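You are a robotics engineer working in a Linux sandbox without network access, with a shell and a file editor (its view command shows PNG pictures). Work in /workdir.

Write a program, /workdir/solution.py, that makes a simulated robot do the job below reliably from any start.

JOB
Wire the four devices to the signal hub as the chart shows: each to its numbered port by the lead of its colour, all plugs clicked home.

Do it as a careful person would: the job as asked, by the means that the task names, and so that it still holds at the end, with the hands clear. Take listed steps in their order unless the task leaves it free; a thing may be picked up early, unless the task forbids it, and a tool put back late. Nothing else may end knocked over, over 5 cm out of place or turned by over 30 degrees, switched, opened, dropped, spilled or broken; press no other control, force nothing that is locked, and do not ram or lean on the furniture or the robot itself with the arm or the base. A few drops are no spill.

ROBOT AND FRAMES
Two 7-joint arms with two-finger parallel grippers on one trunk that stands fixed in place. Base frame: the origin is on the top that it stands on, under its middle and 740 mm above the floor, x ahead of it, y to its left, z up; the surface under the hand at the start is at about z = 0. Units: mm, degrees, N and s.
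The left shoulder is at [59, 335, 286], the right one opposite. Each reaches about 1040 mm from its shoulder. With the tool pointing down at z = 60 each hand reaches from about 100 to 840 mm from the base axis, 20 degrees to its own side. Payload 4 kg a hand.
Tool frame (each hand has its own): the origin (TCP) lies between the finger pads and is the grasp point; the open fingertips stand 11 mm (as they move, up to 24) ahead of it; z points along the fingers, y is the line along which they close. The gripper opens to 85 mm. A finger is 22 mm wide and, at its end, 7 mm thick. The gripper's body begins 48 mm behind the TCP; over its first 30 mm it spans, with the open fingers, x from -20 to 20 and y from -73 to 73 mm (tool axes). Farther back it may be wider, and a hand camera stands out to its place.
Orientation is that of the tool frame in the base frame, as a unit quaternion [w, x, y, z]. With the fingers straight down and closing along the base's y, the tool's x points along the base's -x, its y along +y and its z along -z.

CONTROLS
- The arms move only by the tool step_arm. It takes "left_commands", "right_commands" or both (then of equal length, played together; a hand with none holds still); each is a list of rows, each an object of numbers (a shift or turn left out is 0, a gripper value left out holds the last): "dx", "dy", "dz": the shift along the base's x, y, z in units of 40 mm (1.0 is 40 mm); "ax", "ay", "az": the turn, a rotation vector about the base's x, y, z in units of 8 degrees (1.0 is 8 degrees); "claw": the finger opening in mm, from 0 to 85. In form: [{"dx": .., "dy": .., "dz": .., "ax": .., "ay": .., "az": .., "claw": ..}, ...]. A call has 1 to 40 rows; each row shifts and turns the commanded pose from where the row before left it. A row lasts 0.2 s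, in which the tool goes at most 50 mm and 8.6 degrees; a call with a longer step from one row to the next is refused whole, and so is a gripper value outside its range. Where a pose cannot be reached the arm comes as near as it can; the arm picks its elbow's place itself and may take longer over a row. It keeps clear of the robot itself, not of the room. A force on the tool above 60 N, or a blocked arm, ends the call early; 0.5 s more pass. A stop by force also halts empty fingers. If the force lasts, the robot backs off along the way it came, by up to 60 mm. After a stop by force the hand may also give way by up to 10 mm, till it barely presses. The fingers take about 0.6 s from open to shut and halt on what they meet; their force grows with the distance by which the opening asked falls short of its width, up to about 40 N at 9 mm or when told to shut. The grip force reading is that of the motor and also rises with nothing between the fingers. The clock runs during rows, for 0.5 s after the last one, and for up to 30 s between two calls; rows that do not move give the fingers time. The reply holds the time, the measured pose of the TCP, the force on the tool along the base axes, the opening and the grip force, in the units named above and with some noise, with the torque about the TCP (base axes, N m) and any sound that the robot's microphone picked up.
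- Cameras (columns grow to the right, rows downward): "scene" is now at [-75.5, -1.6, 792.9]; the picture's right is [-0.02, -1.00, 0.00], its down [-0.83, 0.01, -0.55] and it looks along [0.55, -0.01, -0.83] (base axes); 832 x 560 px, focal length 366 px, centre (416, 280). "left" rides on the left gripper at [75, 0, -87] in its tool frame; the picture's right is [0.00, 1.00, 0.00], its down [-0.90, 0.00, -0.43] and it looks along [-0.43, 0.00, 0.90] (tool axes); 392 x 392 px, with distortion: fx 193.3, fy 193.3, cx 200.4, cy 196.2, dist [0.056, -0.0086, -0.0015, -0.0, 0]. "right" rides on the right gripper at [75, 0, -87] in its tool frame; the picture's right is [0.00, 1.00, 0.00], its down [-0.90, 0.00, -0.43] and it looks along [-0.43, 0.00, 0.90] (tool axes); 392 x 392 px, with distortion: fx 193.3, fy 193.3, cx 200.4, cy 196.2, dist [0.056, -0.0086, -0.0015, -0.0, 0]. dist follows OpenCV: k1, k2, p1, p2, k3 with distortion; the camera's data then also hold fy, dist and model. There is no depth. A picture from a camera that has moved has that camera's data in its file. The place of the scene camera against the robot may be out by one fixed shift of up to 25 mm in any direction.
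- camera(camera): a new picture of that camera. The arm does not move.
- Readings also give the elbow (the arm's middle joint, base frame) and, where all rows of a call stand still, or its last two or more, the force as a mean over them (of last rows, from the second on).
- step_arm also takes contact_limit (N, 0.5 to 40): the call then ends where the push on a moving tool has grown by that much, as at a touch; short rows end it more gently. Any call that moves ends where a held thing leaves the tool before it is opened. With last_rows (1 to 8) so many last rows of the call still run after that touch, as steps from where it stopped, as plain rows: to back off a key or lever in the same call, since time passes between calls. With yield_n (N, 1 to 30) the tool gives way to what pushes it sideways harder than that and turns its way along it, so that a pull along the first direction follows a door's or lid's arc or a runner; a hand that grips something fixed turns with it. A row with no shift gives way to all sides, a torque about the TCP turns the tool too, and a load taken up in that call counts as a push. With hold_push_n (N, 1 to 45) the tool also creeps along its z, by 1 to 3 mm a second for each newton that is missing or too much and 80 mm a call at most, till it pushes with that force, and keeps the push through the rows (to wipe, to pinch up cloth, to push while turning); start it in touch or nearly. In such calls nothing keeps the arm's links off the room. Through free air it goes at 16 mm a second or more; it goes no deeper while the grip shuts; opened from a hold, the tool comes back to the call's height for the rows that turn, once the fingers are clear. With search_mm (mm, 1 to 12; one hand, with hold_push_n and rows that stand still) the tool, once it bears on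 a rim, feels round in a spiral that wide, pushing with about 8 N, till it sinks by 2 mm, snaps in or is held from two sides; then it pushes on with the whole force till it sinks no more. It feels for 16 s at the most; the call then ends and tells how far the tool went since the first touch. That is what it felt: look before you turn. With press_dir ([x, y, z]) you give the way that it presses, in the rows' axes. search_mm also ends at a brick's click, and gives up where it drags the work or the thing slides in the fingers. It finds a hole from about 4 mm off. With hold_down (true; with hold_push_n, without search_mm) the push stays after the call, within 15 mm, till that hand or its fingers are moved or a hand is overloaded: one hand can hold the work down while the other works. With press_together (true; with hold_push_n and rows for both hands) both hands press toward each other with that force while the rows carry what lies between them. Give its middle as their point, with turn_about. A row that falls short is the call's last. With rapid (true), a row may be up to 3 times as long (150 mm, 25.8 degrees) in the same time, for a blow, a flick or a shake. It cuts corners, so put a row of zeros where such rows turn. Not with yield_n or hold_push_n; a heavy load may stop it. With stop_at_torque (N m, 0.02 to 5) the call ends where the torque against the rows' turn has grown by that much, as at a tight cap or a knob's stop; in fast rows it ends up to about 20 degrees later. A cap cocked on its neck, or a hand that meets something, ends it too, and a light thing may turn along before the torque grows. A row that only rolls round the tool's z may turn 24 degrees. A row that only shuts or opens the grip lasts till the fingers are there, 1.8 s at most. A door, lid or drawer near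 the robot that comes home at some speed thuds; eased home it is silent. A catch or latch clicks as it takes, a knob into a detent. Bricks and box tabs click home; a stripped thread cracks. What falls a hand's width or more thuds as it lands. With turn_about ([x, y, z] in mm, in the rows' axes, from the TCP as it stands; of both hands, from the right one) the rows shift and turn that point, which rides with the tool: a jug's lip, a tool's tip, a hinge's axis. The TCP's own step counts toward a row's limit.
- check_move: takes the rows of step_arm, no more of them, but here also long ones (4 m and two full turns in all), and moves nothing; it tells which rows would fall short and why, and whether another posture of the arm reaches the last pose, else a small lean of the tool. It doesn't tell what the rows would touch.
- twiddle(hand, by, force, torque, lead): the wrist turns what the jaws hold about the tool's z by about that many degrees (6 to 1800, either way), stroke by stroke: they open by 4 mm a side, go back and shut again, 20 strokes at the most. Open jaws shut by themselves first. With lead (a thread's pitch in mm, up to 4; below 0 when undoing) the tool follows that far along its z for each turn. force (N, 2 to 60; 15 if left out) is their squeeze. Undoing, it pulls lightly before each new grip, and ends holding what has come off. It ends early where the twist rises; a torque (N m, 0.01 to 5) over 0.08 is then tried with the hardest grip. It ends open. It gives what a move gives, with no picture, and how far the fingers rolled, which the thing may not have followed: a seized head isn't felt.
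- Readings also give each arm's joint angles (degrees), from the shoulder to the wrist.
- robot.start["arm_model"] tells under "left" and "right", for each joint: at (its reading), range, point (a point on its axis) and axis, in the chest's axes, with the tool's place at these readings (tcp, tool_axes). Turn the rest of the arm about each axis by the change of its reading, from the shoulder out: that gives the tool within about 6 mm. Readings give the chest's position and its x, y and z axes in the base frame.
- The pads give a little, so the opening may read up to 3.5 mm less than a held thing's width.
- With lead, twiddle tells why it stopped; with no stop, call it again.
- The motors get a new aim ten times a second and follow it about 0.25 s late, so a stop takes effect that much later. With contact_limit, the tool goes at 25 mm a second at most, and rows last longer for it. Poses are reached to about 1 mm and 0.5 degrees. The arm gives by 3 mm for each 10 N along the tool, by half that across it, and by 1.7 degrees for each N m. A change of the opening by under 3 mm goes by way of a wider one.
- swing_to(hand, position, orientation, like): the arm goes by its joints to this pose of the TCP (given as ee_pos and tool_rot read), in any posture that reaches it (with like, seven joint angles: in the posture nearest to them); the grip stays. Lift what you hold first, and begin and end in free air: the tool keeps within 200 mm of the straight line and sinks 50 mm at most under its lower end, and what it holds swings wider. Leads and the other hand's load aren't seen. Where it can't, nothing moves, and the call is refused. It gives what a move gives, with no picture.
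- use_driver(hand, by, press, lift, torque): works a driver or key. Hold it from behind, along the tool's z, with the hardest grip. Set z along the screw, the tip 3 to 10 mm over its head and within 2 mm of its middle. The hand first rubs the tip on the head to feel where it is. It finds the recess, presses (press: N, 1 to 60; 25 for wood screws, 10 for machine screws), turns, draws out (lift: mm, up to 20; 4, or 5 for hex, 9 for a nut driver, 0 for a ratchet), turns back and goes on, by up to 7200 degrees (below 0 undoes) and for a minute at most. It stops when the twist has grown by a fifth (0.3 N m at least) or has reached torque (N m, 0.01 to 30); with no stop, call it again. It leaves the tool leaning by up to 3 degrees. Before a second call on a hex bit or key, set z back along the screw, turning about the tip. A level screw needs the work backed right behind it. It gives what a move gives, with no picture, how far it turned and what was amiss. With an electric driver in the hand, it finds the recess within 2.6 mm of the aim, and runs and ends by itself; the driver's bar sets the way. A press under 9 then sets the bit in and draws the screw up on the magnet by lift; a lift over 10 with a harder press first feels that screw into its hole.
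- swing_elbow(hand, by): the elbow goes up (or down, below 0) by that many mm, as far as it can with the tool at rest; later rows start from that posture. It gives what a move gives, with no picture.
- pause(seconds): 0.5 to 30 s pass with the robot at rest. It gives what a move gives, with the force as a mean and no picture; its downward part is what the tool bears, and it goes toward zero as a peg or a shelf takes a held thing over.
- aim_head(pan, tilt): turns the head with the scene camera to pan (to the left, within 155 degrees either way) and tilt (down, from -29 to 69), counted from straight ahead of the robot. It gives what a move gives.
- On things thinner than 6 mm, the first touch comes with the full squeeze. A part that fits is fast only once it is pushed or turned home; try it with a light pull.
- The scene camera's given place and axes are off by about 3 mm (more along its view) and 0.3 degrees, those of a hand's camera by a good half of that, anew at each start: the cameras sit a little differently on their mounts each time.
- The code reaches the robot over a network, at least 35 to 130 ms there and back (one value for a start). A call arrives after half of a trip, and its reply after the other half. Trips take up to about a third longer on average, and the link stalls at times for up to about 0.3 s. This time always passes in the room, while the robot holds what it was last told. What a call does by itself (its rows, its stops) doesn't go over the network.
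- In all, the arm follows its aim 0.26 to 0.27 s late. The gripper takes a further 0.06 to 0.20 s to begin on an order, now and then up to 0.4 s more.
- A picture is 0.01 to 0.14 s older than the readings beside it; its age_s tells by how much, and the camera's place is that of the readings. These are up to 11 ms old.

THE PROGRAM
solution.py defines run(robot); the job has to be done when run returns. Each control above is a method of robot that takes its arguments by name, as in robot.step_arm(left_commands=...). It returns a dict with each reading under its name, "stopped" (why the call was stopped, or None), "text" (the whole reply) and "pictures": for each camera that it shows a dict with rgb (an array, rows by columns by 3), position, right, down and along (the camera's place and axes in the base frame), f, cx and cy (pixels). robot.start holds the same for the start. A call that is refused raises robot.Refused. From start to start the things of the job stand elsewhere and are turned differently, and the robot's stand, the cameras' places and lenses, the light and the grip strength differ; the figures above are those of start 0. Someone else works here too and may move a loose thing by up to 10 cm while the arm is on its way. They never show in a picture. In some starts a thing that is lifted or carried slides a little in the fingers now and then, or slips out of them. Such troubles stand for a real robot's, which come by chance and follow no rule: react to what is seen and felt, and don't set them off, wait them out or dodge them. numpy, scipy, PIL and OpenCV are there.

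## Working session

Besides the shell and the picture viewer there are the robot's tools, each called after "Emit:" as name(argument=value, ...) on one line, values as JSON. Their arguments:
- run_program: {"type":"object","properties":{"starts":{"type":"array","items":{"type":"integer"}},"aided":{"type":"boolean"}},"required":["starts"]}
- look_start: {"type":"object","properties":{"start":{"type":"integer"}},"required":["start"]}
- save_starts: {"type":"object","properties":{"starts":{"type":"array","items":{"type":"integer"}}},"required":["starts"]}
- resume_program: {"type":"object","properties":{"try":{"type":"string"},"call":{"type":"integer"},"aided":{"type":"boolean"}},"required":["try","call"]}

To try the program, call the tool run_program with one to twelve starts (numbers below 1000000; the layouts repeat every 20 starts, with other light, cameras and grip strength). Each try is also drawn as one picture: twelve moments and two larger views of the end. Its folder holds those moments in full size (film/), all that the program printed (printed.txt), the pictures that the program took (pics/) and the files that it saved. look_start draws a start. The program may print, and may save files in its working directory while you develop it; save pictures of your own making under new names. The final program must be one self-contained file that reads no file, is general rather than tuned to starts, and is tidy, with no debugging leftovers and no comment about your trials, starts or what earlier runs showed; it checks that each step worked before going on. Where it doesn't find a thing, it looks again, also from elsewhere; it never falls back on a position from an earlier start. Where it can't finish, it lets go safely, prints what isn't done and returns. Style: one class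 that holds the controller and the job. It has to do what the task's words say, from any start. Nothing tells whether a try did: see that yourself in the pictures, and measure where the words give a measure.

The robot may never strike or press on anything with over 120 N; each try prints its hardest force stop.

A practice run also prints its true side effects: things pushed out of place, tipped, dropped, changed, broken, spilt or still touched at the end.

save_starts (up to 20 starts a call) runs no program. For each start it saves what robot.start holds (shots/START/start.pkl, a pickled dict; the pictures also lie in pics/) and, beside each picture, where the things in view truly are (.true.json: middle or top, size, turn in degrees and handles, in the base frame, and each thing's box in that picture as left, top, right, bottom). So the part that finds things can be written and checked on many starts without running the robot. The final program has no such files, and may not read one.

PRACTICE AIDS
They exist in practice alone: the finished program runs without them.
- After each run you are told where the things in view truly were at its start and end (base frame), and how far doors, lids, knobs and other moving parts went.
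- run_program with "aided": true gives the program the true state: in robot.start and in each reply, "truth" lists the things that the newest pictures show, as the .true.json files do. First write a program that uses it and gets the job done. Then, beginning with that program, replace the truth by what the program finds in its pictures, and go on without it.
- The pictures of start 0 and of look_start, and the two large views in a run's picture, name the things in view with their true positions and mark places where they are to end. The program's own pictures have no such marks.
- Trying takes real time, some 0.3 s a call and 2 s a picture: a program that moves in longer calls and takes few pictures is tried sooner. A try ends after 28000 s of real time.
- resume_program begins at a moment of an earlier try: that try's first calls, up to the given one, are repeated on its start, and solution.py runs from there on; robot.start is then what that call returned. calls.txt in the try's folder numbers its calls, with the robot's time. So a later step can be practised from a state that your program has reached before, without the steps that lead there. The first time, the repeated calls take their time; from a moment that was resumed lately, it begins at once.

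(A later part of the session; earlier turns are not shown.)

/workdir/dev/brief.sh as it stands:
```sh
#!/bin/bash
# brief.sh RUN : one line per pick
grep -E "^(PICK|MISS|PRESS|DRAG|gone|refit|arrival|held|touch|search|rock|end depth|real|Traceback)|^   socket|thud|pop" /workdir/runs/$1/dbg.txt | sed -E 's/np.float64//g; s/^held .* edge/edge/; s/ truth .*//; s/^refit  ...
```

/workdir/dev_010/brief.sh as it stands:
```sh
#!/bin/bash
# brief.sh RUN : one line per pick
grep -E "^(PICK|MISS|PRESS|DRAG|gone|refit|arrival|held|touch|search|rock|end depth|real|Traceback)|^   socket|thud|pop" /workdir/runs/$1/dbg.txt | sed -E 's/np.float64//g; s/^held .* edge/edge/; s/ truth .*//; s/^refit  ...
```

```bash
cd /workdir/dev; for s in 20805 20614 20007; do echo "== $s"; ./brief.sh 014_start$s; done; echo == 20408; ./brief.sh 014_start20408 | head -24 | cut -c1-200
```

```text
== 20805
PICK green [134. -22. 8.] to 6 [ 23. -300. 45.] 1.1 right 20 0 32|refit 0.91 [ 1. -0.7 0. ] 0 None|arrival 1.1|edge -0.25|touch 7.9|end 12.8 True
PICK yellow [ 164. -112. 8.] to 7 [ 22. -180. 45.] 4.3 right 20 0 25|refit 0.92 [ 1. -1.4 0. ] 0 None|arrival 1.2|edge 1.25|touch 7.6|end 12.3 True
PICK green [175. -37. 8.] to 2 [22. 23. 45.] 1.1 right 20 0 32|refit 0.92 [ 0.9 -0.4 0. ] 0 None|arrival 2.3|edge 0.0|touch 6.4|end 12.0 True
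PICK yellow [ 205. -127. 8.] to 0 [ 22. -68. 45.] 0.5 right 20 0 32|refit 0.92 [ 1.1 -1.3 0. ] 0 None|arrival 0.6|edge 2.25|touch 7.8|end 12.9 True
PICK red [ 53. 141. 8.] to None [96. 99. 8.] 7.8 right 20 -7 32|refit 0.86 [ 1.7 -1.5 0. ] 0 None|arrival 1.5
PICK blue [172. 81. 8.] to 4 [ 22. 180. 45.] 9.8 right 14 0 32|refit 0.93 [-0.8 0.3 0. ] 0 None|arrival 1.8|edge -1.5|touch 7.6|end 12.6 True
PICK blue [214. 80. 8.] to 1 [ 22. -23. 45.] 11.7 right 14 -7 32|refit 0.94 [-0.3 -0.2 0. ] 0 None|arrival 1.8|edge -1.5|touch 7.1|end 12.7 True
PICK red [ 92. 105. 8.] to 5 [ 23. 295. 45.] 12.4 right 14 0 47.5|refit 0.91 [-0.7 -0.1 0. ] 0 None|arrival 1.3|MISS
PICK red [ 92. 105. 8.] to 5 [ 23. 295. 45.] 14.0 right 14 0 47.5|refit 0.91 [-0.7 -0.2 0. ] 0 None|arrival 0.7|MISS
PICK red [122. 123. 8.] to 3 [22. 68. 45.] 12.8 right 14 0 25|refit 0.8 [-0.8 0.5 0. ] 0 None|arrival 0.9|edge 5.5|touch 6.3|end 11.6 True
PICK red [32. 83. 8.] to 5 [ 23. 295. 45.] 3.3 right 20 7 32|refit 0.9 [-0.4 -0.8 0. ] 0 None|arrival 25.5|MISS
PICK red [31. 81. 8.] to 5 [ 23. 295. 45.] 7.2 right 20 7 32|refit 0.9 [-0.4 -0.4 0. ] 0 None|arrival 25.1|MISS
DRAG red right [ 76. 103. 24.] (np.int64(66), 0, 0.0) [80. -0. 0.] 11.1
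PICK red [ 78. 150. 8.] to 5 [ 23. 295. 45.] 2.4 right 14 7 25|refit 0.93 [ 0.5 -0.3 0. ] 0 None|arrival 1.0|edge 0.0|touch 7.7|end 12.8 True
s5 1.5|s3 -1.75|s7 1.5|s0 0.75|s6 1.0|s2 0.5|s4 -0.25|s1 0.75
real 968 cpu 80|
== 20614
PICK green [99. -4. 8.] to 6 [ 22. -300. 45.] 1.7 left 20 0 32|refit 0.91 [-0.6 -0.5 0. ] 0 None|arrival 1.6|edge 0.25|touch 2.6|search 12.8|end 12.8 True
PICK green [ 136. -156. 8.] to 2 [22. 22. 45.] 5.0 left 20 0 32|refit 0.91 [-0.1 -1.3 0. ] 0 None|arrival 1.2|edge 0.0|touch 7.7|end 12.8 True
PICK yellow [ 170. -190. 8.] to 7 [ 22. -180. 45.] 4.0 right 20 0 32|refit 0.9 [ 0.3 -0.3 0. ] 0 None|arrival 1.2|edge 1.5|touch 3.5|search 13.7|end 13.7 True
PICK yellow [ 195. -101. 8.] to 0 [ 22. -67. 45.] 1.2 right 20 -7 32|refit 0.89 [-0.1 0.5 0. ] 0 None|arrival 1.4|edge 1.25|touch 8.4|end 14.8 True
PICK red [ 75. 119. 8.] to None [75. 84. 8.] 5.7 left 20 0 32|refit 0.92 [-0.2 0.5 0. ] 0 None|arrival 2.4
PICK red [74. 84. 8.] to 3 [22. 67. 45.] 8.1 left 20 0 32|refit 0.92 [-0.4 0.1 0. ] 0 None|arrival 2.6|edge 0.5|touch 7.6|rock 4 True|end 14.2 True
DRAG blue left [152. 227. 24.] (np.int64(66), 0, 0.0) [ -0. -115. 0.] 10.5
PICK blue [175. 65. 8.] to 5 [ 22. 180. 45.] 3.5 left 20 0 32|refit 0.92 [-0.8 -1. 0. ] 0 None|arrival 1.3|edge 3.0|touch 9.3|rock 4 False|rock 4 True|end 15.9 True
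PICK blue [246. 141. 8.] to 1 [ 22. -22. 45.] 5.7 left 20 -7 32|refit 0.92 [-0.4 0.1 0. ] 0 None|arrival 0.7|edge 1.25|touch 8.7|end 16.0 True
DRAG red left [47. 84. 25.] (np.int64(6), 10, 0.0) [80. -0. 0.] 12.4
DRAG red left [79. 74. 24.] (np.int64(336), 0, 0.0) [80. 0. 0.] 14.7
DRAG red left [79. 82. 24.] (np.int64(342), 0, 0.0) [80. 0. 0.] 17.9
PICK red [28. 58. 8.] to 4 [ 21. 295. 45.] 5.8 left 14 -7 32|refit 0.78 [-4.2 0.2 0. ] 0 None|arrival 2.3|MISS
PICK red [28. 59. 8.] to 4 [ 21. 295. 45.] 8.8 left 14 -7 32|refit 0.73 [-4.5 -0.8 0. ] 0 None|arrival 1.9|MISS
PICK red [29. 61. 8.] to 4 [ 21. 295. 45.] 19.8 left 14 -7 32|refit 0.74 [ 0.3 -0.1 0. ] 0 None|arrival 1.6|MISS
DRAG red left [79. 94. 24.] (np.int64(342), 0, 0.0) [80. -0. 0.] 20.6
DRAG red left [ 71. 100. 24.] (np.int64(348), 0, 0.0) [80. -0. 0.] 23.9
PICK red [ 36. 117. 8.] to 4 [ 21. 295. 45.] 3.0 left 14 -7 25|refit 0.93 [-0.2 -0.3 0. ] 0 None|arrival 1.0|edge 1.0|touch 7.2|rock 4 False|rock 4 True|end 14.1 True
s4 0.75|s3 -4.75|s7 1.25|s0 1.0|s6 -0.5|s2 1.0|s5 -0.25|s1 0.5
PRESS red 3|arrival 2.2|rock 4 False|rock 4 False|rock 4 False|rock -16 False|rock -4 False
s4 0.75|s3 -0.25|s7 1.75|s0 1.5|s6 -0.25|s2 1.25|s5 0.25|s1 0.5
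real 1299 cpu 87|
== 20007
PICK green [ 69. -144. 8.] to None [ 94. -120. 8.] 7.3 right 20 0 32|refit 0.78 [0.1 0.7 0. ] 0 None|arrival 1.5
PICK green [ 93. -120. 8.] to None [ 188. -120. 8.] 8.7 right 20 0 32|refit 0.9 [-1.1 0.4 0. ] 0 None|arrival 1.9
PICK green [ 34. -135. 8.] to 6 [ 22. -300. 45.] 3.7 right 40 0 32|refit 0.84 [-1.5 0.4 0. ] 0 None|arrival 1.7|edge 2.75|touch 8.6|end 13.6 True
PICK yellow [131. -39. 8.] to 7 [ 22. -180. 45.] 3.5 right 20 0 32|refit 0.9 [-1.1 1.3 0. ] 0 None|arrival 1.7|edge 1.0|touch 8.6|end 13.8 True
PICK red [86. -4. 8.] to None [146. -4. 8.] 4.5 right 20 0 32|refit 0.92 [0.4 0.1 0. ] 0 None|arrival 2.4
PICK red [144. -7. 8.] to None [204. -7. 8.] 8.3 right 20 0 32|refit 0.93 [0.4 0.6 0. ] 0 None|arrival 0.9
PICK red [ 45. -43. 8.] to 4 [ 22. 295. 45.] 7.1 left 20 7 40.0|refit 0.92 [-0.6 -0.9 0. ] 0 None|arrival 1.7|edge 3.75|touch 7.2|end 12.3 True
PICK red [223. 10. 8.] to 3 [22. 67. 45.] 5.7 left 20 0 32|refit 0.92 [-0. -0.2 0. ] 0 None|arrival 0.9|edge -0.25|touch 3.0|search 12.9|end 12.9 True
DRAG blue left [150. 111. 24.] (np.int64(312), 0, 0.0) [-55. 0. 0.] 8.4
PICK blue [130. 61. 8.] to 5 [ 22. 180. 45.] 3.6 left 14 0 32|refit 0.94 [ 0.3 -0.1 0. ] 0 None|arrival 1.4|edge 0.0|touch 8.5|end 13.4 True
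PICK blue [185. 106. 8.] to 1 [ 22. -22. 45.] 0.1 left 20 0 32|refit 0.92 [ 0.1 -0.7 0. ] 0 None|arrival 0.7|edge -0.5|touch 8.8|end 14.2 True
PICK green [ 187. -116. 8.] to 2 [22. 22. 45.] 9.5 right 20 0 32|refit 0.88 [0.2 0.7 0. ] 0 None|arrival 1.1|edge -0.5|touch 7.5|end 13.0 True
PICK yellow [ 39. -47. 8.] to 0 [ 22. -67. 45.] 3.1 right 27 0 25|refit 0.89 [-1.2 -0.1 0. ] 0 None|arrival 16.7|MISS
PICK yellow [ 39. -47. 8.] to 0 [ 22. -67. 45.] 7.4 right 27 0 25|refit 0.88 [-1.4 0.2 0. ] 0 None|arrival 1.1|edge 1.0|touch 8.5|end 14.0 True
s4 0.5|s3 0.0|s7 1.25|s0 0.5|s6 -0.5|s2 0.0|s5 -0.5|s1 -1.5
real 1073 cpu 97|
== 20408
PICK green [ 65. -154. 8.] to 7 [ 22. -300. 45.] 4.4 right 20 -7 32.5|refit 0.9 [-0.3 0.3 0. ] 0 None|arrival 1.0|edge 1.5|touch 7.9|end 13.0 True
PICK green [ 110. -218. 8.] to 2 [22. 22. 45.] 3.6 right 20 7 25|refit 0.89 [-0.2 -0.4 0. ] 0 None|arrival 1.0|edge 0.75|touch 7.7|end 12.8 True
PICK yellow [147. 5. 8.] to 6 [ 22. -180. 45.] 3.0 right 20 0 32|refit 0.86 [-0.7 -0.2 0. ] 0 None|arrival 0.5|edge 2.25|touch 8.3|end 13.1 True
PICK yellow [188. -14. 8.] to 0 [ 22. -67. 45.] 0.0 right 20 0 32|refit 0.81 [-0.1 -0.6 0. ] 0 None|arrival 0.3|edge 2.25|touch 8.3|end 13.9 True
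PICK red [ 76. 147. 8.] to None [136. 147. 8.] 5.6 left 20 0 32|refit 0.92 [-0.1 -0.5 0. ] 0 None|arrival 0.8
PICK red [ 47. 161. 8.] to 4 [ 22. 295. 45.] 1.1 left 20 0 32|refit 0.92 [-0.2 -0.2 0. ] 0 None|arrival 0.5|edge 1.5|touch 9.2|end 14.3 True
PICK blue [170. 154. 8.] to None [170. 59. 8.] 8.0 left 20 0 32|refit 0.71 [ 0.1 -0.5 0. ] 0 None|arrival 1.1
PICK red [153. 24. 8.] to 3 [22. 67. 45.] 7.3 left 20 0 40.0|refit 0.91 [-0.1 -0.9 0. ] 0 None|arrival 0.7|edge 1.75|touch 8.4|end 13.2 True
PICK blue [238. 76. 8.] to 5 [ 22. 180. 46.] 4.2 left 20 0 32|refit 0.91 [ 0.8 -0.9 0. ] 0 None|arrival 0.5|edge 1.25|touch 10.4|end 15.5 True
s4 0.75|s3 0.25|s6 1.25|s0 0.25|s7 0.25|s2 -0.25|s5 0.25|s1 None
DRAG blue left [168. 188. 24.] (np.int64(354), 0, 0.0) [42. 40. 0.] 19.3|s4 1.0|s3 1.25|s6 1.0|s0 1.0|s7 -0.25|s2 0.25|s5 0.0|s1 None
DRAG blue left [134. 193. 24.] (np.int64(6), 0, 0.0) [ 76. -40. 0.] 10.5|s4 0.5|s3 0.75|s6 0.75|s0 0.75|s7 0.0|s2 0.0|s5 -1.0|s1 None
DRAG blue left [134. 195. 24.] (np.int64(6), 0, 0.0) [76. 40. 0.] 18.5|s4 0.25|s3 1.0|s6 1.5|s0 0.5|s7 0.0|s2 0.25|s5 -1.0|s1 None
DRAG blue left [145. 201. 24.] (np.int64(0), 0, 0.0) [ 65. -40. 0.] 11.3|s4 1.0|s3 1.0|s6 1.0|s0 0.75|s7 -0.25|s2 0.5|s5 -1.25|s1 None
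DRAG blue left [148. 200. 24.] (np.int64(0), 0, 0.0) [62. 40. 0.] 19.2|s4 0.5|s3 0.5|s6 1.0|s0 0.5|s7 -0.25|s2 0.0|s5 -1.5|s1 None
DRAG blue left [137. 204. 24.] (np.int64(6), 0, 0.0) [ 73. -40. 0.] 10.8|s4 0.75|s3 1.0|s6 1.0|s0 0.75|s7 0.25|s2 0.5|s5 -1.75|s1 None
DRAG blue left [124. 198. 24.] (np.int64(6), 0, 0.0) [80. 40. 0.] 18.3|s4 0.75|s3 1.0|s6 1.25|s0 1.25|s7 0.0|s2 0.5|s5 -1.75|s1 None
DRAG blue left [137. 204. 24.] (np.int64(6), 0, 0.0) [ 73. -40. 0.] 10.7|s4 1.0|s3 1.0|s6 1.0|s0 1.0|s7 0.25|s2 0.25|s5 -2.0|s1 None
PRESS blue 5|arrival 1.1|rock 4 False|rock 4 False|rock 4 False|rock -16 False|rock -4 False
s4 0.75|s3 0.75|s6 1.0|s0 0.5|s7 -0.25|s2 0.25|s5 0.0|s1 None|s4 0.75|s3 1.25|s6 1.0|s0 1.5|s7 0.25|s2 0.75|s5 0.0|s1 None
DRAG blue left [251. 193. 24.] (np.int64(324), 0, 0.0) [-40. 40. 0.] 23.2|s4 0.5|s3 0.5|s6 1.0|s0 0.75|s7 0.0|s2 0.25|s5 -0.75|s1 None
DRAG blue left [251. 225. 24.] (np.int64(324), 0, 0.0) [-40. -40. 0.] 17.2|s4 1.0|s3 0.5|s6 0.75|s0 0.75|s7 -0.25|s2 0.0|s5 -0.5|s1 None
DRAG blue left [166. 197. 24.] (np.int64(354), 0, 0.0) [44. 40. 0.] 20.0|s4 0.75|s3 1.25|s6 0.75|s0 1.0|s7 0.0|s2 0.5|s5 -0.75|s1 None
DRAG blue left [139. 204. 24.] (np.int64(6), 0, 0.0) [ 71. -40. 0.] 10.9|s4 0.5|s3 0.5|s6 1.0|s0 1.0|s7 0.0|s2 0.5|s5 -1.25|s1 None
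```

```bash
cd /workdir; ls; ls dev; wc -l dev/p*.py; cat dev/build.sh; cat dev/p0_head.py
```

```text
__pycache__
dev
dev_008
dev_010
pics
runs
shots
solution.py
start0
v
__pycache__
base.py
brief.sh
build.sh
chartview.py
core.py
core_dbg.py
crop.py
ed.py
evalchart.py
evalplug.py
geo.py
harness.py
layouts.py
odd.sh
offline.py
old
p0_head.py
p1_motion.py
p2_survey.py
p3_chart.py
p4_plugs.py
p5_plan.py
p6_job.py
sheet.py
t1.py
t2.py
t3.py
  178 dev/p0_head.py
  147 dev/p1_motion.py
  185 dev/p2_survey.py
   84 dev/p3_chart.py
  249 dev/p4_plugs.py
  307 dev/p5_plan.py
  221 dev/p6_job.py
 1371 total
#!/bin/bash
cd /workdir; cat dev/p[0-9]_*.py > dev/core_dbg.py; grep -v -E '^\s*(for p in plugs: )?dbg\(' dev/core_dbg.py > dev/core.py
cat dev/core_dbg.py dev/harness.py dev/$1 > solution.py; python3 -m py_compile solution.py dev/core.py
"""Wire four devices to a signal hub as the chart behind them shows.

Lengths are mm, angles degrees, forces N. Besides the base frame there is a bench frame: its
origin lies on the table under the middle of the hub's ports, n points out of the sockets,
u runs along the row (to the right for one who faces the sockets) and z points up.
"""
import itertools
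from collections import Counter, namedtuple

import cv2
import numpy as np
from scipy import ndimage
from scipy.optimize import least_squares
from scipy.spatial.transform import Rotation

HANDS = ("left", "right")
UP = np.array([0.0, 0.0, 1.0])

# The robot.
SHOULDERS = {"left": np.array([60.0, 330.0, 286.0]), "right": np.array([60.0, -330.0, 286.0])}
UPPER_ARM, FOREARM, WRIST_TO_TCP = 421.0, 314.5, 310.0
CAMERA_IN_TOOL = np.array([75.0, 0.0, -87.0])
CAMERA_TILT = 25.4
FINGERTIP = 23.7            # ahead of the TCP, with the fingers nearly shut
PARK_Z = 400.0
TRAVEL_Z = 310.0            # the tool clears the chart and the light tower here
CARRY_Z = 95.0              # a carried plug clears the wired leads here

# The parts.
SOCKET_Z, PORT_PITCH = 45.0, 45.0
HUES = {"red": 0.0, "yellow": 49.0, "green": 146.0, "blue": 223.0}
# A plug's pieces as (place along its axis, radius) at both ends; 0 is the coloured body's middle.
BODY = ((-12.0, 7.5), (12.0, 7.5))
BOOT = ((-20.5, 2.9), (-12.0, 4.8))
STUB = ((-26.0, 2.2), (-20.5, 2.2))
COLLAR = ((12.0, 8.0), (22.0, 8.0))
NOSE = ((22.0, 4.5), (34.0, 4.5))
PLUG_RADIUS, SEATED_N, TIP = 8.0, 22.0, 34.0
CABLE_RADIUS, CABLE_LENGTH = 2.25, 430.0

# A tool pose in the base frame. yaw is where the camera's side of the hand points, lean tips
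# the hand toward that side, and roll tips it about the level line through the fingers.
Pose = namedtuple("Pose", "p yaw lean roll", defaults=(0.0,))
# A plug: the middle of its body, the way its nose points, and how well a picture bears that out.
Plug = namedtuple("Plug", "colour p axis match", defaults=(0.0,))
# A way to pick a plug up, and where it is then to be: in a socket or, with none, on the table.
Pick = namedtuple("Pick", "cost hand pose opening plug goal socket")
# A way to take a lead by its cable, and how far it is then to be drawn.
Drag = namedtuple("Drag", "cost hand pose colour shift")


class Unfinished(Exception):
    """The job cannot go on."""


def wrap(angle):
    return (angle + 180.0) % 360.0 - 180.0


def unit(v):
    return v / np.linalg.norm(v, axis=-1, keepdims=True)


def heading(yaw):
    return np.array([np.cos(np.radians(yaw)), np.sin(np.radians(yaw)), 0.0])


def bearing(v):
    return float(np.degrees(np.arctan2(v[1], v[0])))


def tool_axes(pose):
    """The tool's x, y and z as the columns of a matrix."""
    turn = Rotation.from_euler("ZXY", [pose.yaw, pose.roll, pose.lean], degrees=True)
    return turn.as_matrix() * [1.0, -1.0, -1.0]


def project(pic, points):
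    """Pixels of points of the base frame; NaN for those out of the lens's field."""
    offset = np.asarray(points, float) - pic["position"]
    depth = offset @ pic["along"]
    depth = np.where(depth > 1.0, depth, np.nan)
    x, y = offset @ pic["right"] / depth, offset @ pic["down"] / depth
    k1, k2, p1, p2, k3 = pic.get("dist", np.zeros(5))
    r = x * x + y * y
    gain = np.where(r < 3.0, 1 + r * (k1 + r * (k2 + r * k3)), np.nan)
    x, y = (x * gain + 2 * p1 * x * y + p2 * (r + 2 * x * x),
            y * gain + p1 * (r + 2 * y * y) + 2 * p2 * x * y)
    return np.stack([x * pic["f"] + pic["cx"], y * pic.get("fy", pic["f"]) + pic["cy"]], -1)


def sight_lines(pic, pixels):
    """Unit vectors from the camera through the pixels."""
    pixels = np.asarray(pixels, float)
    lens = np.array([[pic["f"], 0, pic["cx"]], [0, pic.get("fy", pic["f"]), pic["cy"]], [0, 0, 1]])
    flat = cv2.undistortPoints(pixels.reshape(-1, 1, 2), lens, pic.get("dist", np.zeros(5)))
    flat = flat.reshape(pixels.shape)
    return unit(flat[..., :1] * pic["right"] + flat[..., 1:] * pic["down"] + pic["along"])


def at_height(pic, pixels, z):
    """Where the sight lines through the pixels reach the height z."""
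    lines = sight_lines(pic, pixels)
    return pic["position"] + lines * (z - pic["position"][2]) / lines[..., 2:]


def plane_grid(origin, right, down, width, height, step):
    """Points of a plane, laid out like a picture that is centred on origin."""
    a, b = np.meshgrid(np.arange(-width / 2, width / 2, step), np.arange(-height / 2, height / 2, step))
    return origin + a[..., None] * right + b[..., None] * down


def sample(pic, image, grid):
    """What image, which has the pixels of pic, shows at a grid of points; 0 outside it."""
    pixels = np.nan_to_num(project(pic, grid), nan=-9.0).astype(np.float32)
    return cv2.remap(image, pixels[..., 0], pixels[..., 1], cv2.INTER_LINEAR)


def disc(radius):
    size = 2 * int(round(radius)) + 1
    return cv2.getStructuringElement(cv2.MORPH_ELLIPSE, (size, size))


def pointing(yaw, pitch):
    return heading(yaw) * np.cos(np.radians(pitch)) + UP * np.sin(np.radians(pitch))


def pitch_of(axis):
    return float(np.degrees(np.arcsin(axis[2])))


def side_of(plug, other):
    """1 if the other plug lies to the left of a plug's axis, -1 if to its right."""
    return np.sign(np.cross(plug.axis, other.p - plug.p)[2])


def outline(pic, plug, piece):
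    """The corners of the outline of a piece of a plug; None if it is out of the lens's field."""
    side = unit(np.cross(UP, plug.axis))
    angles = np.radians(np.arange(0, 360, 15))[:, None]
    circle = np.cos(angles) * side + np.sin(angles) * np.cross(plug.axis, side)
    rim = project(pic, np.vstack([plug.p + place * plug.axis + radius * circle for place, radius in piece]))
    if np.isnan(rim).any():
        return None
    return rim[cv2.convexHull(rim.astype(np.float32), returnPoints=False)[:, 0]]


def outline_distance(pic, plug, piece, pixels):
    """How many pixels each of pixels lies outside the outline of a piece of a plug."""
    hull = outline(pic, plug, piece)
    if hull is None:
        return np.full(len(pixels), 99.0)
    edges = unit(np.roll(hull, -1, 0) - hull)
    outward = np.column_stack([edges[:, 1], -edges[:, 0]])
    return (pixels @ outward.T - (hull * outward).sum(1)).max(1)


class HubWiring:
    """Drives the robot and does the job."""

    def __init__(self, robot):
        self.robot = robot
        self.state = robot.start
        self.mount = {hand: np.zeros(6) for hand in HANDS}  # how each hand camera really sits
        self.hand = None                                    # the hand that is out over the bench
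        self.squeezing = False                              # its fingers were last told to shut
        self.origin, self.yaw = None, None                  # the bench frame
        self.sockets = []                                   # the hub's four, then the devices'
        self.widths = []                                    # (u, half width) of the hub, then the devices
        self.wiring = {}                                    # colour: the numbers of its two sockets
        self.seated = {}                                    # number of a socket: the colour in it
        self.clicked = False                                # a click was heard since this was last reset
        self.in_doubt = False                               # a plug may not be where seated has it
        self.misses = []                                    # plugs as they lay when a pick failed
        self.shifts = Counter()                             # colour: how often the lead was laid elsewhere
        self.setbacks = Counter()                           # colour: how often a plug had to be put back
        self.presses = Counter()                            # socket: how often its plug was pushed again
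```

```bash
cd /workdir; cat dev/p1_motion.py dev/p2_survey.py
```

```text
    # ------------------------------------------------------------------ frames and reach

    def bench(self, n, u, z):
        return self.origin + n * heading(self.yaw) + u * heading(self.yaw + 90) + z * UP

    def local(self, points):
        """n, u and z of points of the base frame."""
        return (points - self.origin) @ np.column_stack([heading(self.yaw), heading(self.yaw + 90), UP])

    @staticmethod
    def posture(hand, pose):
        """For the elbow-up posture: the degrees left to the nearest limit, and the last joint's turn."""
        axes = tool_axes(pose)
        wrist = pose.p - WRIST_TO_TCP * axes[:, 2] - SHOULDERS[hand]
        reach, azimuth = np.linalg.norm(wrist), bearing(wrist)
        cosine = (reach ** 2 - UPPER_ARM ** 2 - FOREARM ** 2) / (2 * UPPER_ARM * FOREARM)
        if abs(cosine) >= 1:
            return -20.0 * abs(cosine), wrap(pose.yaw - azimuth)
        elbow = np.degrees(np.arccos(cosine))
        shoulder = np.degrees(np.arccos(wrist[2] / reach)
                              - np.arcsin(FOREARM * np.sin(np.radians(elbow)) / reach))
        forearm = Rotation.from_euler("ZY", [azimuth, shoulder + elbow], degrees=True).as_matrix()
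        joints = forearm.T @ axes * [-1.0, -1.0, 1.0]
        bend = np.degrees(np.arccos(np.clip(joints[2, 2], -1, 1)))
        twist = bearing(joints[:, 2])
        turn = -np.degrees(np.arctan2(joints[2, 1], -joints[2, 0]))
        room = min(elbow - 14, 143 - elbow, 76 - shoulder, 115 - bend, bend - 8,
                   (100 - abs(twist)) / 2, (170 - abs(turn)) / 2, (np.hypot(*wrist[:2]) - 170) / 5)
        return room, turn

    def turn_between(self, hand, a, b):
        """The change of yaw from one pose to another, the way round that keeps the wrist within its range."""
        wanted = self.posture(hand, b)[1] - self.posture(hand, a)[1]
        return wanted + wrap(b.yaw - a.yaw - wanted)

    def route(self, hand, poses, stride=40.0):
        """Small steps through the poses."""
        steps = []
        for a, b in zip(poses, poses[1:]):
            turn = self.turn_between(hand, a, b)
            angle = np.hypot(turn, b.lean - a.lean) + abs(b.roll - a.roll)
            count = int(np.ceil(max(np.linalg.norm(b.p - a.p) / stride, angle / 7.5, 1.0)))
            steps += [Pose(a.p + t * (b.p - a.p), a.yaw + t * turn, a.lean + t * (b.lean - a.lean),
                           a.roll + t * (b.roll - a.roll)) for t in np.arange(1, count + 1) / count]
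        return steps

    def room(self, hand, poses):
        """The degrees left to the nearest joint limit along a way through the poses."""
        return min(self.posture(hand, step)[0] for step in [poses[0]] + self.route(hand, poses))

    # ------------------------------------------------------------------ moving

    def call(self, control, **arguments):
        reply = getattr(self.robot, control)(**arguments)
        self.clicked |= "snap" in str(reply.get("heard"))
        self.in_doubt |= "pop" in str(reply.get("heard"))
        if control != "camera":
            self.state = reply
        return reply

    def measured(self):
        w, x, y, z = self.state[self.hand + "_tool_rot"]
        axes = Rotation.from_quat([x, y, z, w]).as_matrix() * [1.0, -1.0, -1.0]
        yaw, roll, lean = Rotation.from_matrix(axes).as_euler("ZXY", degrees=True)
        return Pose(np.array(self.state[self.hand + "_ee_pos"]), yaw, lean, roll)

    def gap(self):
        return self.state[self.hand + "_finger_gap"]

    def send(self, rows, **options):
        self.call("step_arm", **{self.hand + "_commands": rows}, **options)

    def off(self, pose):
        """How far the hand is from a pose; a degree counts as a millimetre."""
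        now = self.measured()
        askew = Rotation.from_matrix(tool_axes(now) @ tool_axes(pose).T).magnitude()
        return max(np.linalg.norm(now.p - pose.p), np.degrees(askew))

    def move(self, *poses, claw=None, stride=40.0, **options):
        """Take the hand in use through the poses. True if it got to the last one."""
        last = self.measured()
        rows = []
        for step in self.route(self.hand, [last, *poses], stride):
            shift = (step.p - last.p) / 40.0
            turn = Rotation.from_matrix(tool_axes(step) @ tool_axes(last).T).as_rotvec(degrees=True) / 8.0
            rows.append(dict(zip(("dx", "dy", "dz", "ax", "ay", "az"), map(float, (*shift, *turn)))))
            last = step
        if claw is not None:
            rows[0]["claw"] = claw
        rows.append({})
        for first in range(0, len(rows), 40):
            self.send(rows[first:first + 40], **options)
            if self.state["stopped"]:
                return False
        return self.off(last) < 15

    def settle(self, pose):
        """Take up what is left of the way to a pose that the hand has nearly reached."""
        for _ in range(2):
            if self.off(pose) > 0.8:
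                self.move(pose, stride=10)

    def grip(self, opening):
        self.squeezing = opening == 0
        for _ in range(3):
            self.send([{"claw": opening}, {}])
            if not self.state["stopped"]:
                break

    @staticmethod
    def raised(pose, z):
        return pose._replace(p=pose.p + max(z - pose.p[2], 0) * UP)

    @staticmethod
    def backed_off(pose, distance):
        return pose._replace(p=pose.p - distance * tool_axes(pose)[:, 2])

    def high_over(self, hand, pose):
        """The upright pose at travelling height over a pose, or as near to that as the arm reaches."""
        high = self.raised(pose, TRAVEL_Z)._replace(lean=0.0, roll=0.0)
        inward = unit((SHOULDERS[hand] - high.p) * [1, 1, 0])
        trials = [high._replace(p=high.p + shift * inward) for shift in range(0, 200, 15)]
        return next((trial for trial in trials if self.room(hand, [trial]) > 6), high)

    def park(self):
        """Bring the hand in use up and aside, in the elbow-up posture."""
        if not self.hand:
            return
        now = self.measured()
        self.move(self.raised(now, 170), self.high_over(self.hand, self.raised(now, PARK_Z - 30)))
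        yaw = 35 * np.sign(SHOULDERS[self.hand][1])
        place = SHOULDERS[self.hand] * [1, 1, 0] + 380 * heading(yaw) + PARK_Z * UP
        x, y, z, w = Rotation.from_matrix(tool_axes(Pose(place, yaw, 0.0))).as_quat()
        self.call("swing_to", hand=self.hand, position=place.tolist(), orientation=[w, x, y, z],
                  like=[-35, 10, 0, 90, 0, 80, 0])
        self.hand = None

    def go(self, hand, *poses, claw):
        """Bring an empty hand through poses above the bench; the other hand makes way."""
        way = []
        if hand != self.hand:
            self.park()
            self.hand = hand
            way = [self.high_over(hand, poses[0])]
        elif self.widths and self.swept_clearance(hand, [self.measured(), poses[0]], 85) < 8:
            way = [self.high_over(hand, self.measured()), self.high_over(hand, poses[0])]
        return self.move(*way, *poses, claw=claw)
    # ------------------------------------------------------------------ pictures

    def corrected(self, pic, mount):
        """A hand camera's picture with its place and axes put right by mount (shift and turn)."""
        given = pic.get("given", pic)
        axes = np.column_stack([given["right"], given["down"], given["along"]])
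        right, down, along = (axes @ Rotation.from_rotvec(mount[3:], degrees=True).as_matrix()).T
        return dict(given, given=given, position=given["position"] + axes @ mount[:3],
                    right=right, down=down, along=along)

    def picture(self):
        pic = self.call("camera", camera=self.hand)["pictures"][self.hand]
        return self.corrected(dict(pic, hand=self.hand), self.mount[self.hand])

    @staticmethod
    def view_pose(target, yaw, lean, distance, ahead=8.0):
        """The pose from which the camera sees target, so many degrees clear of the picture's middle."""
        slope = np.radians(90 - lean - CAMERA_TILT + ahead)
        camera = target + distance * (np.cos(slope) * heading(yaw) + np.sin(slope) * UP)
        pose = Pose(camera, yaw, lean)
        return pose._replace(p=camera - tool_axes(pose) @ CAMERA_IN_TOOL)

    def look_from(self, poses, hands=HANDS):
        """A picture from the first of the poses that a hand gets to, or None. The hand in use goes first."""
        for hand in sorted(hands, key=lambda name: name != self.hand):
            for pose in poses:
                if self.room(hand, [pose]) > 5 and self.go(hand, pose, claw=85):
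                    return self.picture()
        return None

    # ------------------------------------------------------------------ the row of fixtures

    def spot_row(self):
        """Set the bench frame roughly, from the yellow scanner and the red cart in the head's view."""
        for pan, tilt in ((0, 55), (20, 60), (-20, 60), (0, 45)):
            self.call("aim_head", pan=pan, tilt=tilt)
            pic = self.call("camera", camera="scene")["pictures"]["scene"]
            grid = plane_grid(np.array([450.0, 0, 50]), heading(90), heading(0), 1300, 850, 2.0)
            hsv = cv2.cvtColor(sample(pic, pic["rgb"], grid).astype(np.float32) / 255, cv2.COLOR_RGB2HSV)
            blobs = []
            for hue, saturation in ((38, 0.55), (355, 0.42)):
                mask = (abs(wrap(hsv[..., 0] - hue)) < 15) & (hsv[..., 1] > saturation) & (hsv[..., 2] > 0.12)
                mask = cv2.morphologyEx(mask.astype(np.uint8), cv2.MORPH_OPEN, disc(2))
                labels, count = ndimage.label(cv2.morphologyEx(mask, cv2.MORPH_CLOSE, disc(3)))
                parts = [grid[labels == k] for k in range(1, count + 1)]
                blobs.append([(len(part), part.mean(0)) for part in parts if len(part) > 300])
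            pairs = [(a * b, p, q) for (a, p), (b, q) in itertools.product(*blobs)
                     if 400 < np.linalg.norm(p - q) < 540]
            if pairs:
                _, scanner, cart = max(pairs, key=lambda pair: pair[0])
                self.yaw = bearing(cart - scanner) - 90
                self.origin = (scanner + 0.37 * (cart - scanner)) * [1, 1, 0] + 45 * heading(self.yaw)
                return
        raise Unfinished("the devices were not found")

    def rings(self, pic, centre, width, height):
        """Socket rings in a patch of the fixtures' front: (roundness, pixel), the roundest first."""
        step = 0.5
        grid = plane_grid(centre, heading(self.yaw + 90), -UP, width + 32, height + 32, step)
        patch = np.sqrt(sample(pic, pic["rgb"].astype(np.float32), grid))
        radius = np.hypot(*np.mgrid[-32:33, -32:33]) * step
        rims = [np.maximum(0, 1 - abs(radius - r)).astype(np.float32) for r in range(3, 16)]
        means = np.array([cv2.filter2D(patch, -1, rim / rim.sum()) for rim in rims])
        round_part = (np.diff(means, axis=0) ** 2).sum((0, 3))
        edges = sum((np.gradient(patch, step, axis=a) ** 2).sum(2) for a in (0, 1))
        score = round_part / (cv2.filter2D(edges, -1, sum(rim / rim.sum() for rim in rims)) + 2.0)
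        inside = cv2.erode(sample(pic, np.ones(pic["rgb"].shape[:2], np.uint8), grid), disc(28),
                           borderValue=0)
        found = []
        for row, column in np.argwhere((score == cv2.dilate(score, disc(30))) & (inside > 0) & (score > 0.1)):
            near = np.s_[row - 3:row + 4, column - 3:column + 4]
            weight = np.maximum(round_part[near] - 0.8 * round_part[row, column], 0)
            point = (grid[near] * weight[..., None]).sum((0, 1)) / weight.sum()
            found.append((float(score[row, column]), project(pic, point)))
        return sorted(found, key=lambda ring: -ring[0])

    def fit_hub(self, pic):
        """Set the bench frame by four rings in a row at the ports' pitch. True if they were there."""
        pixels = [pixel for _, pixel in self.rings(pic, self.bench(0, 0, SOCKET_Z), 330, 130)[:8]]
        points = sorted((at_height(pic, pixel, SOCKET_Z) for pixel in pixels), key=lambda p: self.local(p)[1])
        for four in map(np.array, itertools.combinations(points, 4)):
            along = unit(four[3] - four[0])
            ideal = four.mean(0) + np.outer(np.arange(4) - 1.5, along) * PORT_PITCH
            if abs(four - ideal).max() < 3.5 and abs(wrap(bearing(along) - 90 - self.yaw)) < 15:
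                self.origin, self.yaw = four.mean(0) * [1, 1, 0], bearing(along) - 90
                return True
        return False

    def find_hub(self):
        for u, turn, distance in ((0, 0, 270), (-40, 20, 250), (40, -20, 250), (0, 0, 330)):
            pic = self.look_from([self.view_pose(self.bench(0, u, SOCKET_Z), self.yaw + turn, lean, distance)
                                  for lean in (25, 15)])
            if pic is not None and self.fit_hub(pic):
                return
        raise Unfinished("the hub's ports were not found")

    def ring_pixel(self, pic, socket, slack=10.0):
        """The pixel of the ring that is expected at socket, or None if the picture doesn't show it well."""
        pixel = project(pic, socket)
        facing = unit(pic["position"] - socket) @ heading(self.yaw)
        if not (facing > 0.38 and 15 < pixel[0] < 377 and 15 < pixel[1] < 216):
            return None
        found = self.rings(pic, socket, 2 * slack, 2 * slack)
        return found[0][1] if found and found[0][0] > 0.4 else None

    def adjust(self, pics):
        """Fit the sockets' places and the hand cameras' mounts to the rings in the pictures."""
        sightings = [(pic, k, self.ring_pixel(self.corrected(pic, self.mount[pic["hand"]]), socket))
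                     for pic in pics for k, socket in enumerate(self.sockets)]
        sightings = [sighting for sighting in sightings if sighting[2] is not None]
        spread = np.array([2.0, 2.0, 4.0, 0.25, 0.25, 0.25])

        def misfit(values):
            mounts, sockets = dict(zip(HANDS, values[:12].reshape(2, 6))), values[12:].reshape(-1, 3)
            fixed = {id(pic): self.corrected(pic, mounts[pic["hand"]]) for pic in pics}
            errors = [(project(fixed[id(pic)], sockets[k]) - pixel) / 0.25 for pic, k, pixel in sightings]
            return np.concatenate(errors + [mount / spread for mount in mounts.values()]
                                  + [(sockets[:, 2] - SOCKET_Z) / 1.0])

        first = np.concatenate([*(self.mount[hand] for hand in HANDS), *self.sockets])
        fit = least_squares(misfit, first, loss="soft_l1", f_scale=1.5, max_nfev=30)
        self.mount = dict(zip(HANDS, fit.x[:12].reshape(2, 6)))
        self.sockets = list(fit.x[12:].reshape(-1, 3))

    def new_sockets(self, pic):
        """Add the sockets of devices that a picture shows squarely."""
        middle = self.local(pic["position"])[1]
        for roundness, pixel in self.rings(pic, self.bench(0, middle, SOCKET_Z), 330, 16):
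            point = at_height(pic, pixel, SOCKET_Z)
            if (roundness > 0.45 and pixel[1] < 216 and abs(self.local(point)[0]) < 12
                    and all(np.linalg.norm(point - known) > 30 for known in self.sockets)):
                self.sockets.append(point)

    def half_width(self, pic, u, least, most):
        """Half the width of the fixture whose front has its middle at u."""
        grid = plane_grid(self.bench(0, u, 36), heading(self.yaw + 90), -UP, 2 * most + 1, 40, 1.0)
        patch = np.sqrt(sample(pic, pic["rgb"].astype(np.float32), grid))
        edges = np.sqrt(np.linalg.norm(np.gradient(patch, axis=1), axis=2)).mean(0)
        return least + int(np.argmax((edges[most:] * edges[most::-1])[least:]))

    def survey(self):
        """Find the sockets and calibrate both hand cameras on them; return the pictures taken."""
        self.sockets = [self.bench(0, (k - 1.5) * PORT_PITCH, SOCKET_Z) for k in range(4)]
        pics = []
        for hand in sorted(HANDS, key=lambda name: name != self.hand):
            side = np.sign(SHOULDERS[hand][1])
            for u, turn, lean, distance, ahead in ((0, 0, 30, 210, 2), (70, 30, 38, 220, 8),
                                                   (150, -28, 22, 210, 2), (235, 0, 28, 190, 1)):
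                poses = [self.view_pose(self.bench(0, side * u, SOCKET_Z), self.yaw + side * turn,
                                        lean + more, distance, ahead) for more in (0, -5, -10, 6)]
                pic = self.look_from(poses, [hand])
                if pic is None and u > 200:
                    pic = self.look_from(poses)
                if pic is not None:
                    pics.append(pic)
                    if turn == 0:
                        self.new_sockets(pic)
        for u in (200, -200, 300, -300, 380, -380):
            if len(self.sockets) < 8:
                pic = self.look_from([self.view_pose(self.bench(0, u, SOCKET_Z), self.yaw, lean, 220, 2)
                                      for lean in (25, 18, 12)])
                if pic is not None:
                    pics.append(pic)
                    self.new_sockets(pic)
        if len(self.sockets) != 8:
            raise Unfinished(f"{len(self.sockets)} sockets were found instead of 8")
        self.adjust(pics)
        points = np.array(self.sockets)
        along = np.linalg.svd((points - points.mean(0))[:, :2])[2][0]
        self.origin = points[:4].mean(0) * [1, 1, 0]
        self.yaw += (bearing(along) - self.yaw) % 180 - 90
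        pics = [self.corrected(pic, self.mount[pic["hand"]]) for pic in pics]
        self.widths = [(0.0, self.half_width(self.squarest(pics, self.bench(0, 0, SOCKET_Z)), 0, 85, 115))]
        for socket in self.sockets[4:]:
            u = self.local(socket)[1]
            self.widths.append((u, self.half_width(self.squarest(pics, socket), u, 22, 42)))
        return pics

    def squarest(self, pics, point):
        """The picture that shows the fixtures' front at point in the most detail."""
        def detail(pic):
            pixel, offset = project(pic, point), pic["position"] - point
            seen = 40 < pixel[0] < 352 and 30 < pixel[1] < 212
            return seen * (offset @ heading(self.yaw)) / (offset @ offset)
        return max(pics, key=detail)
```

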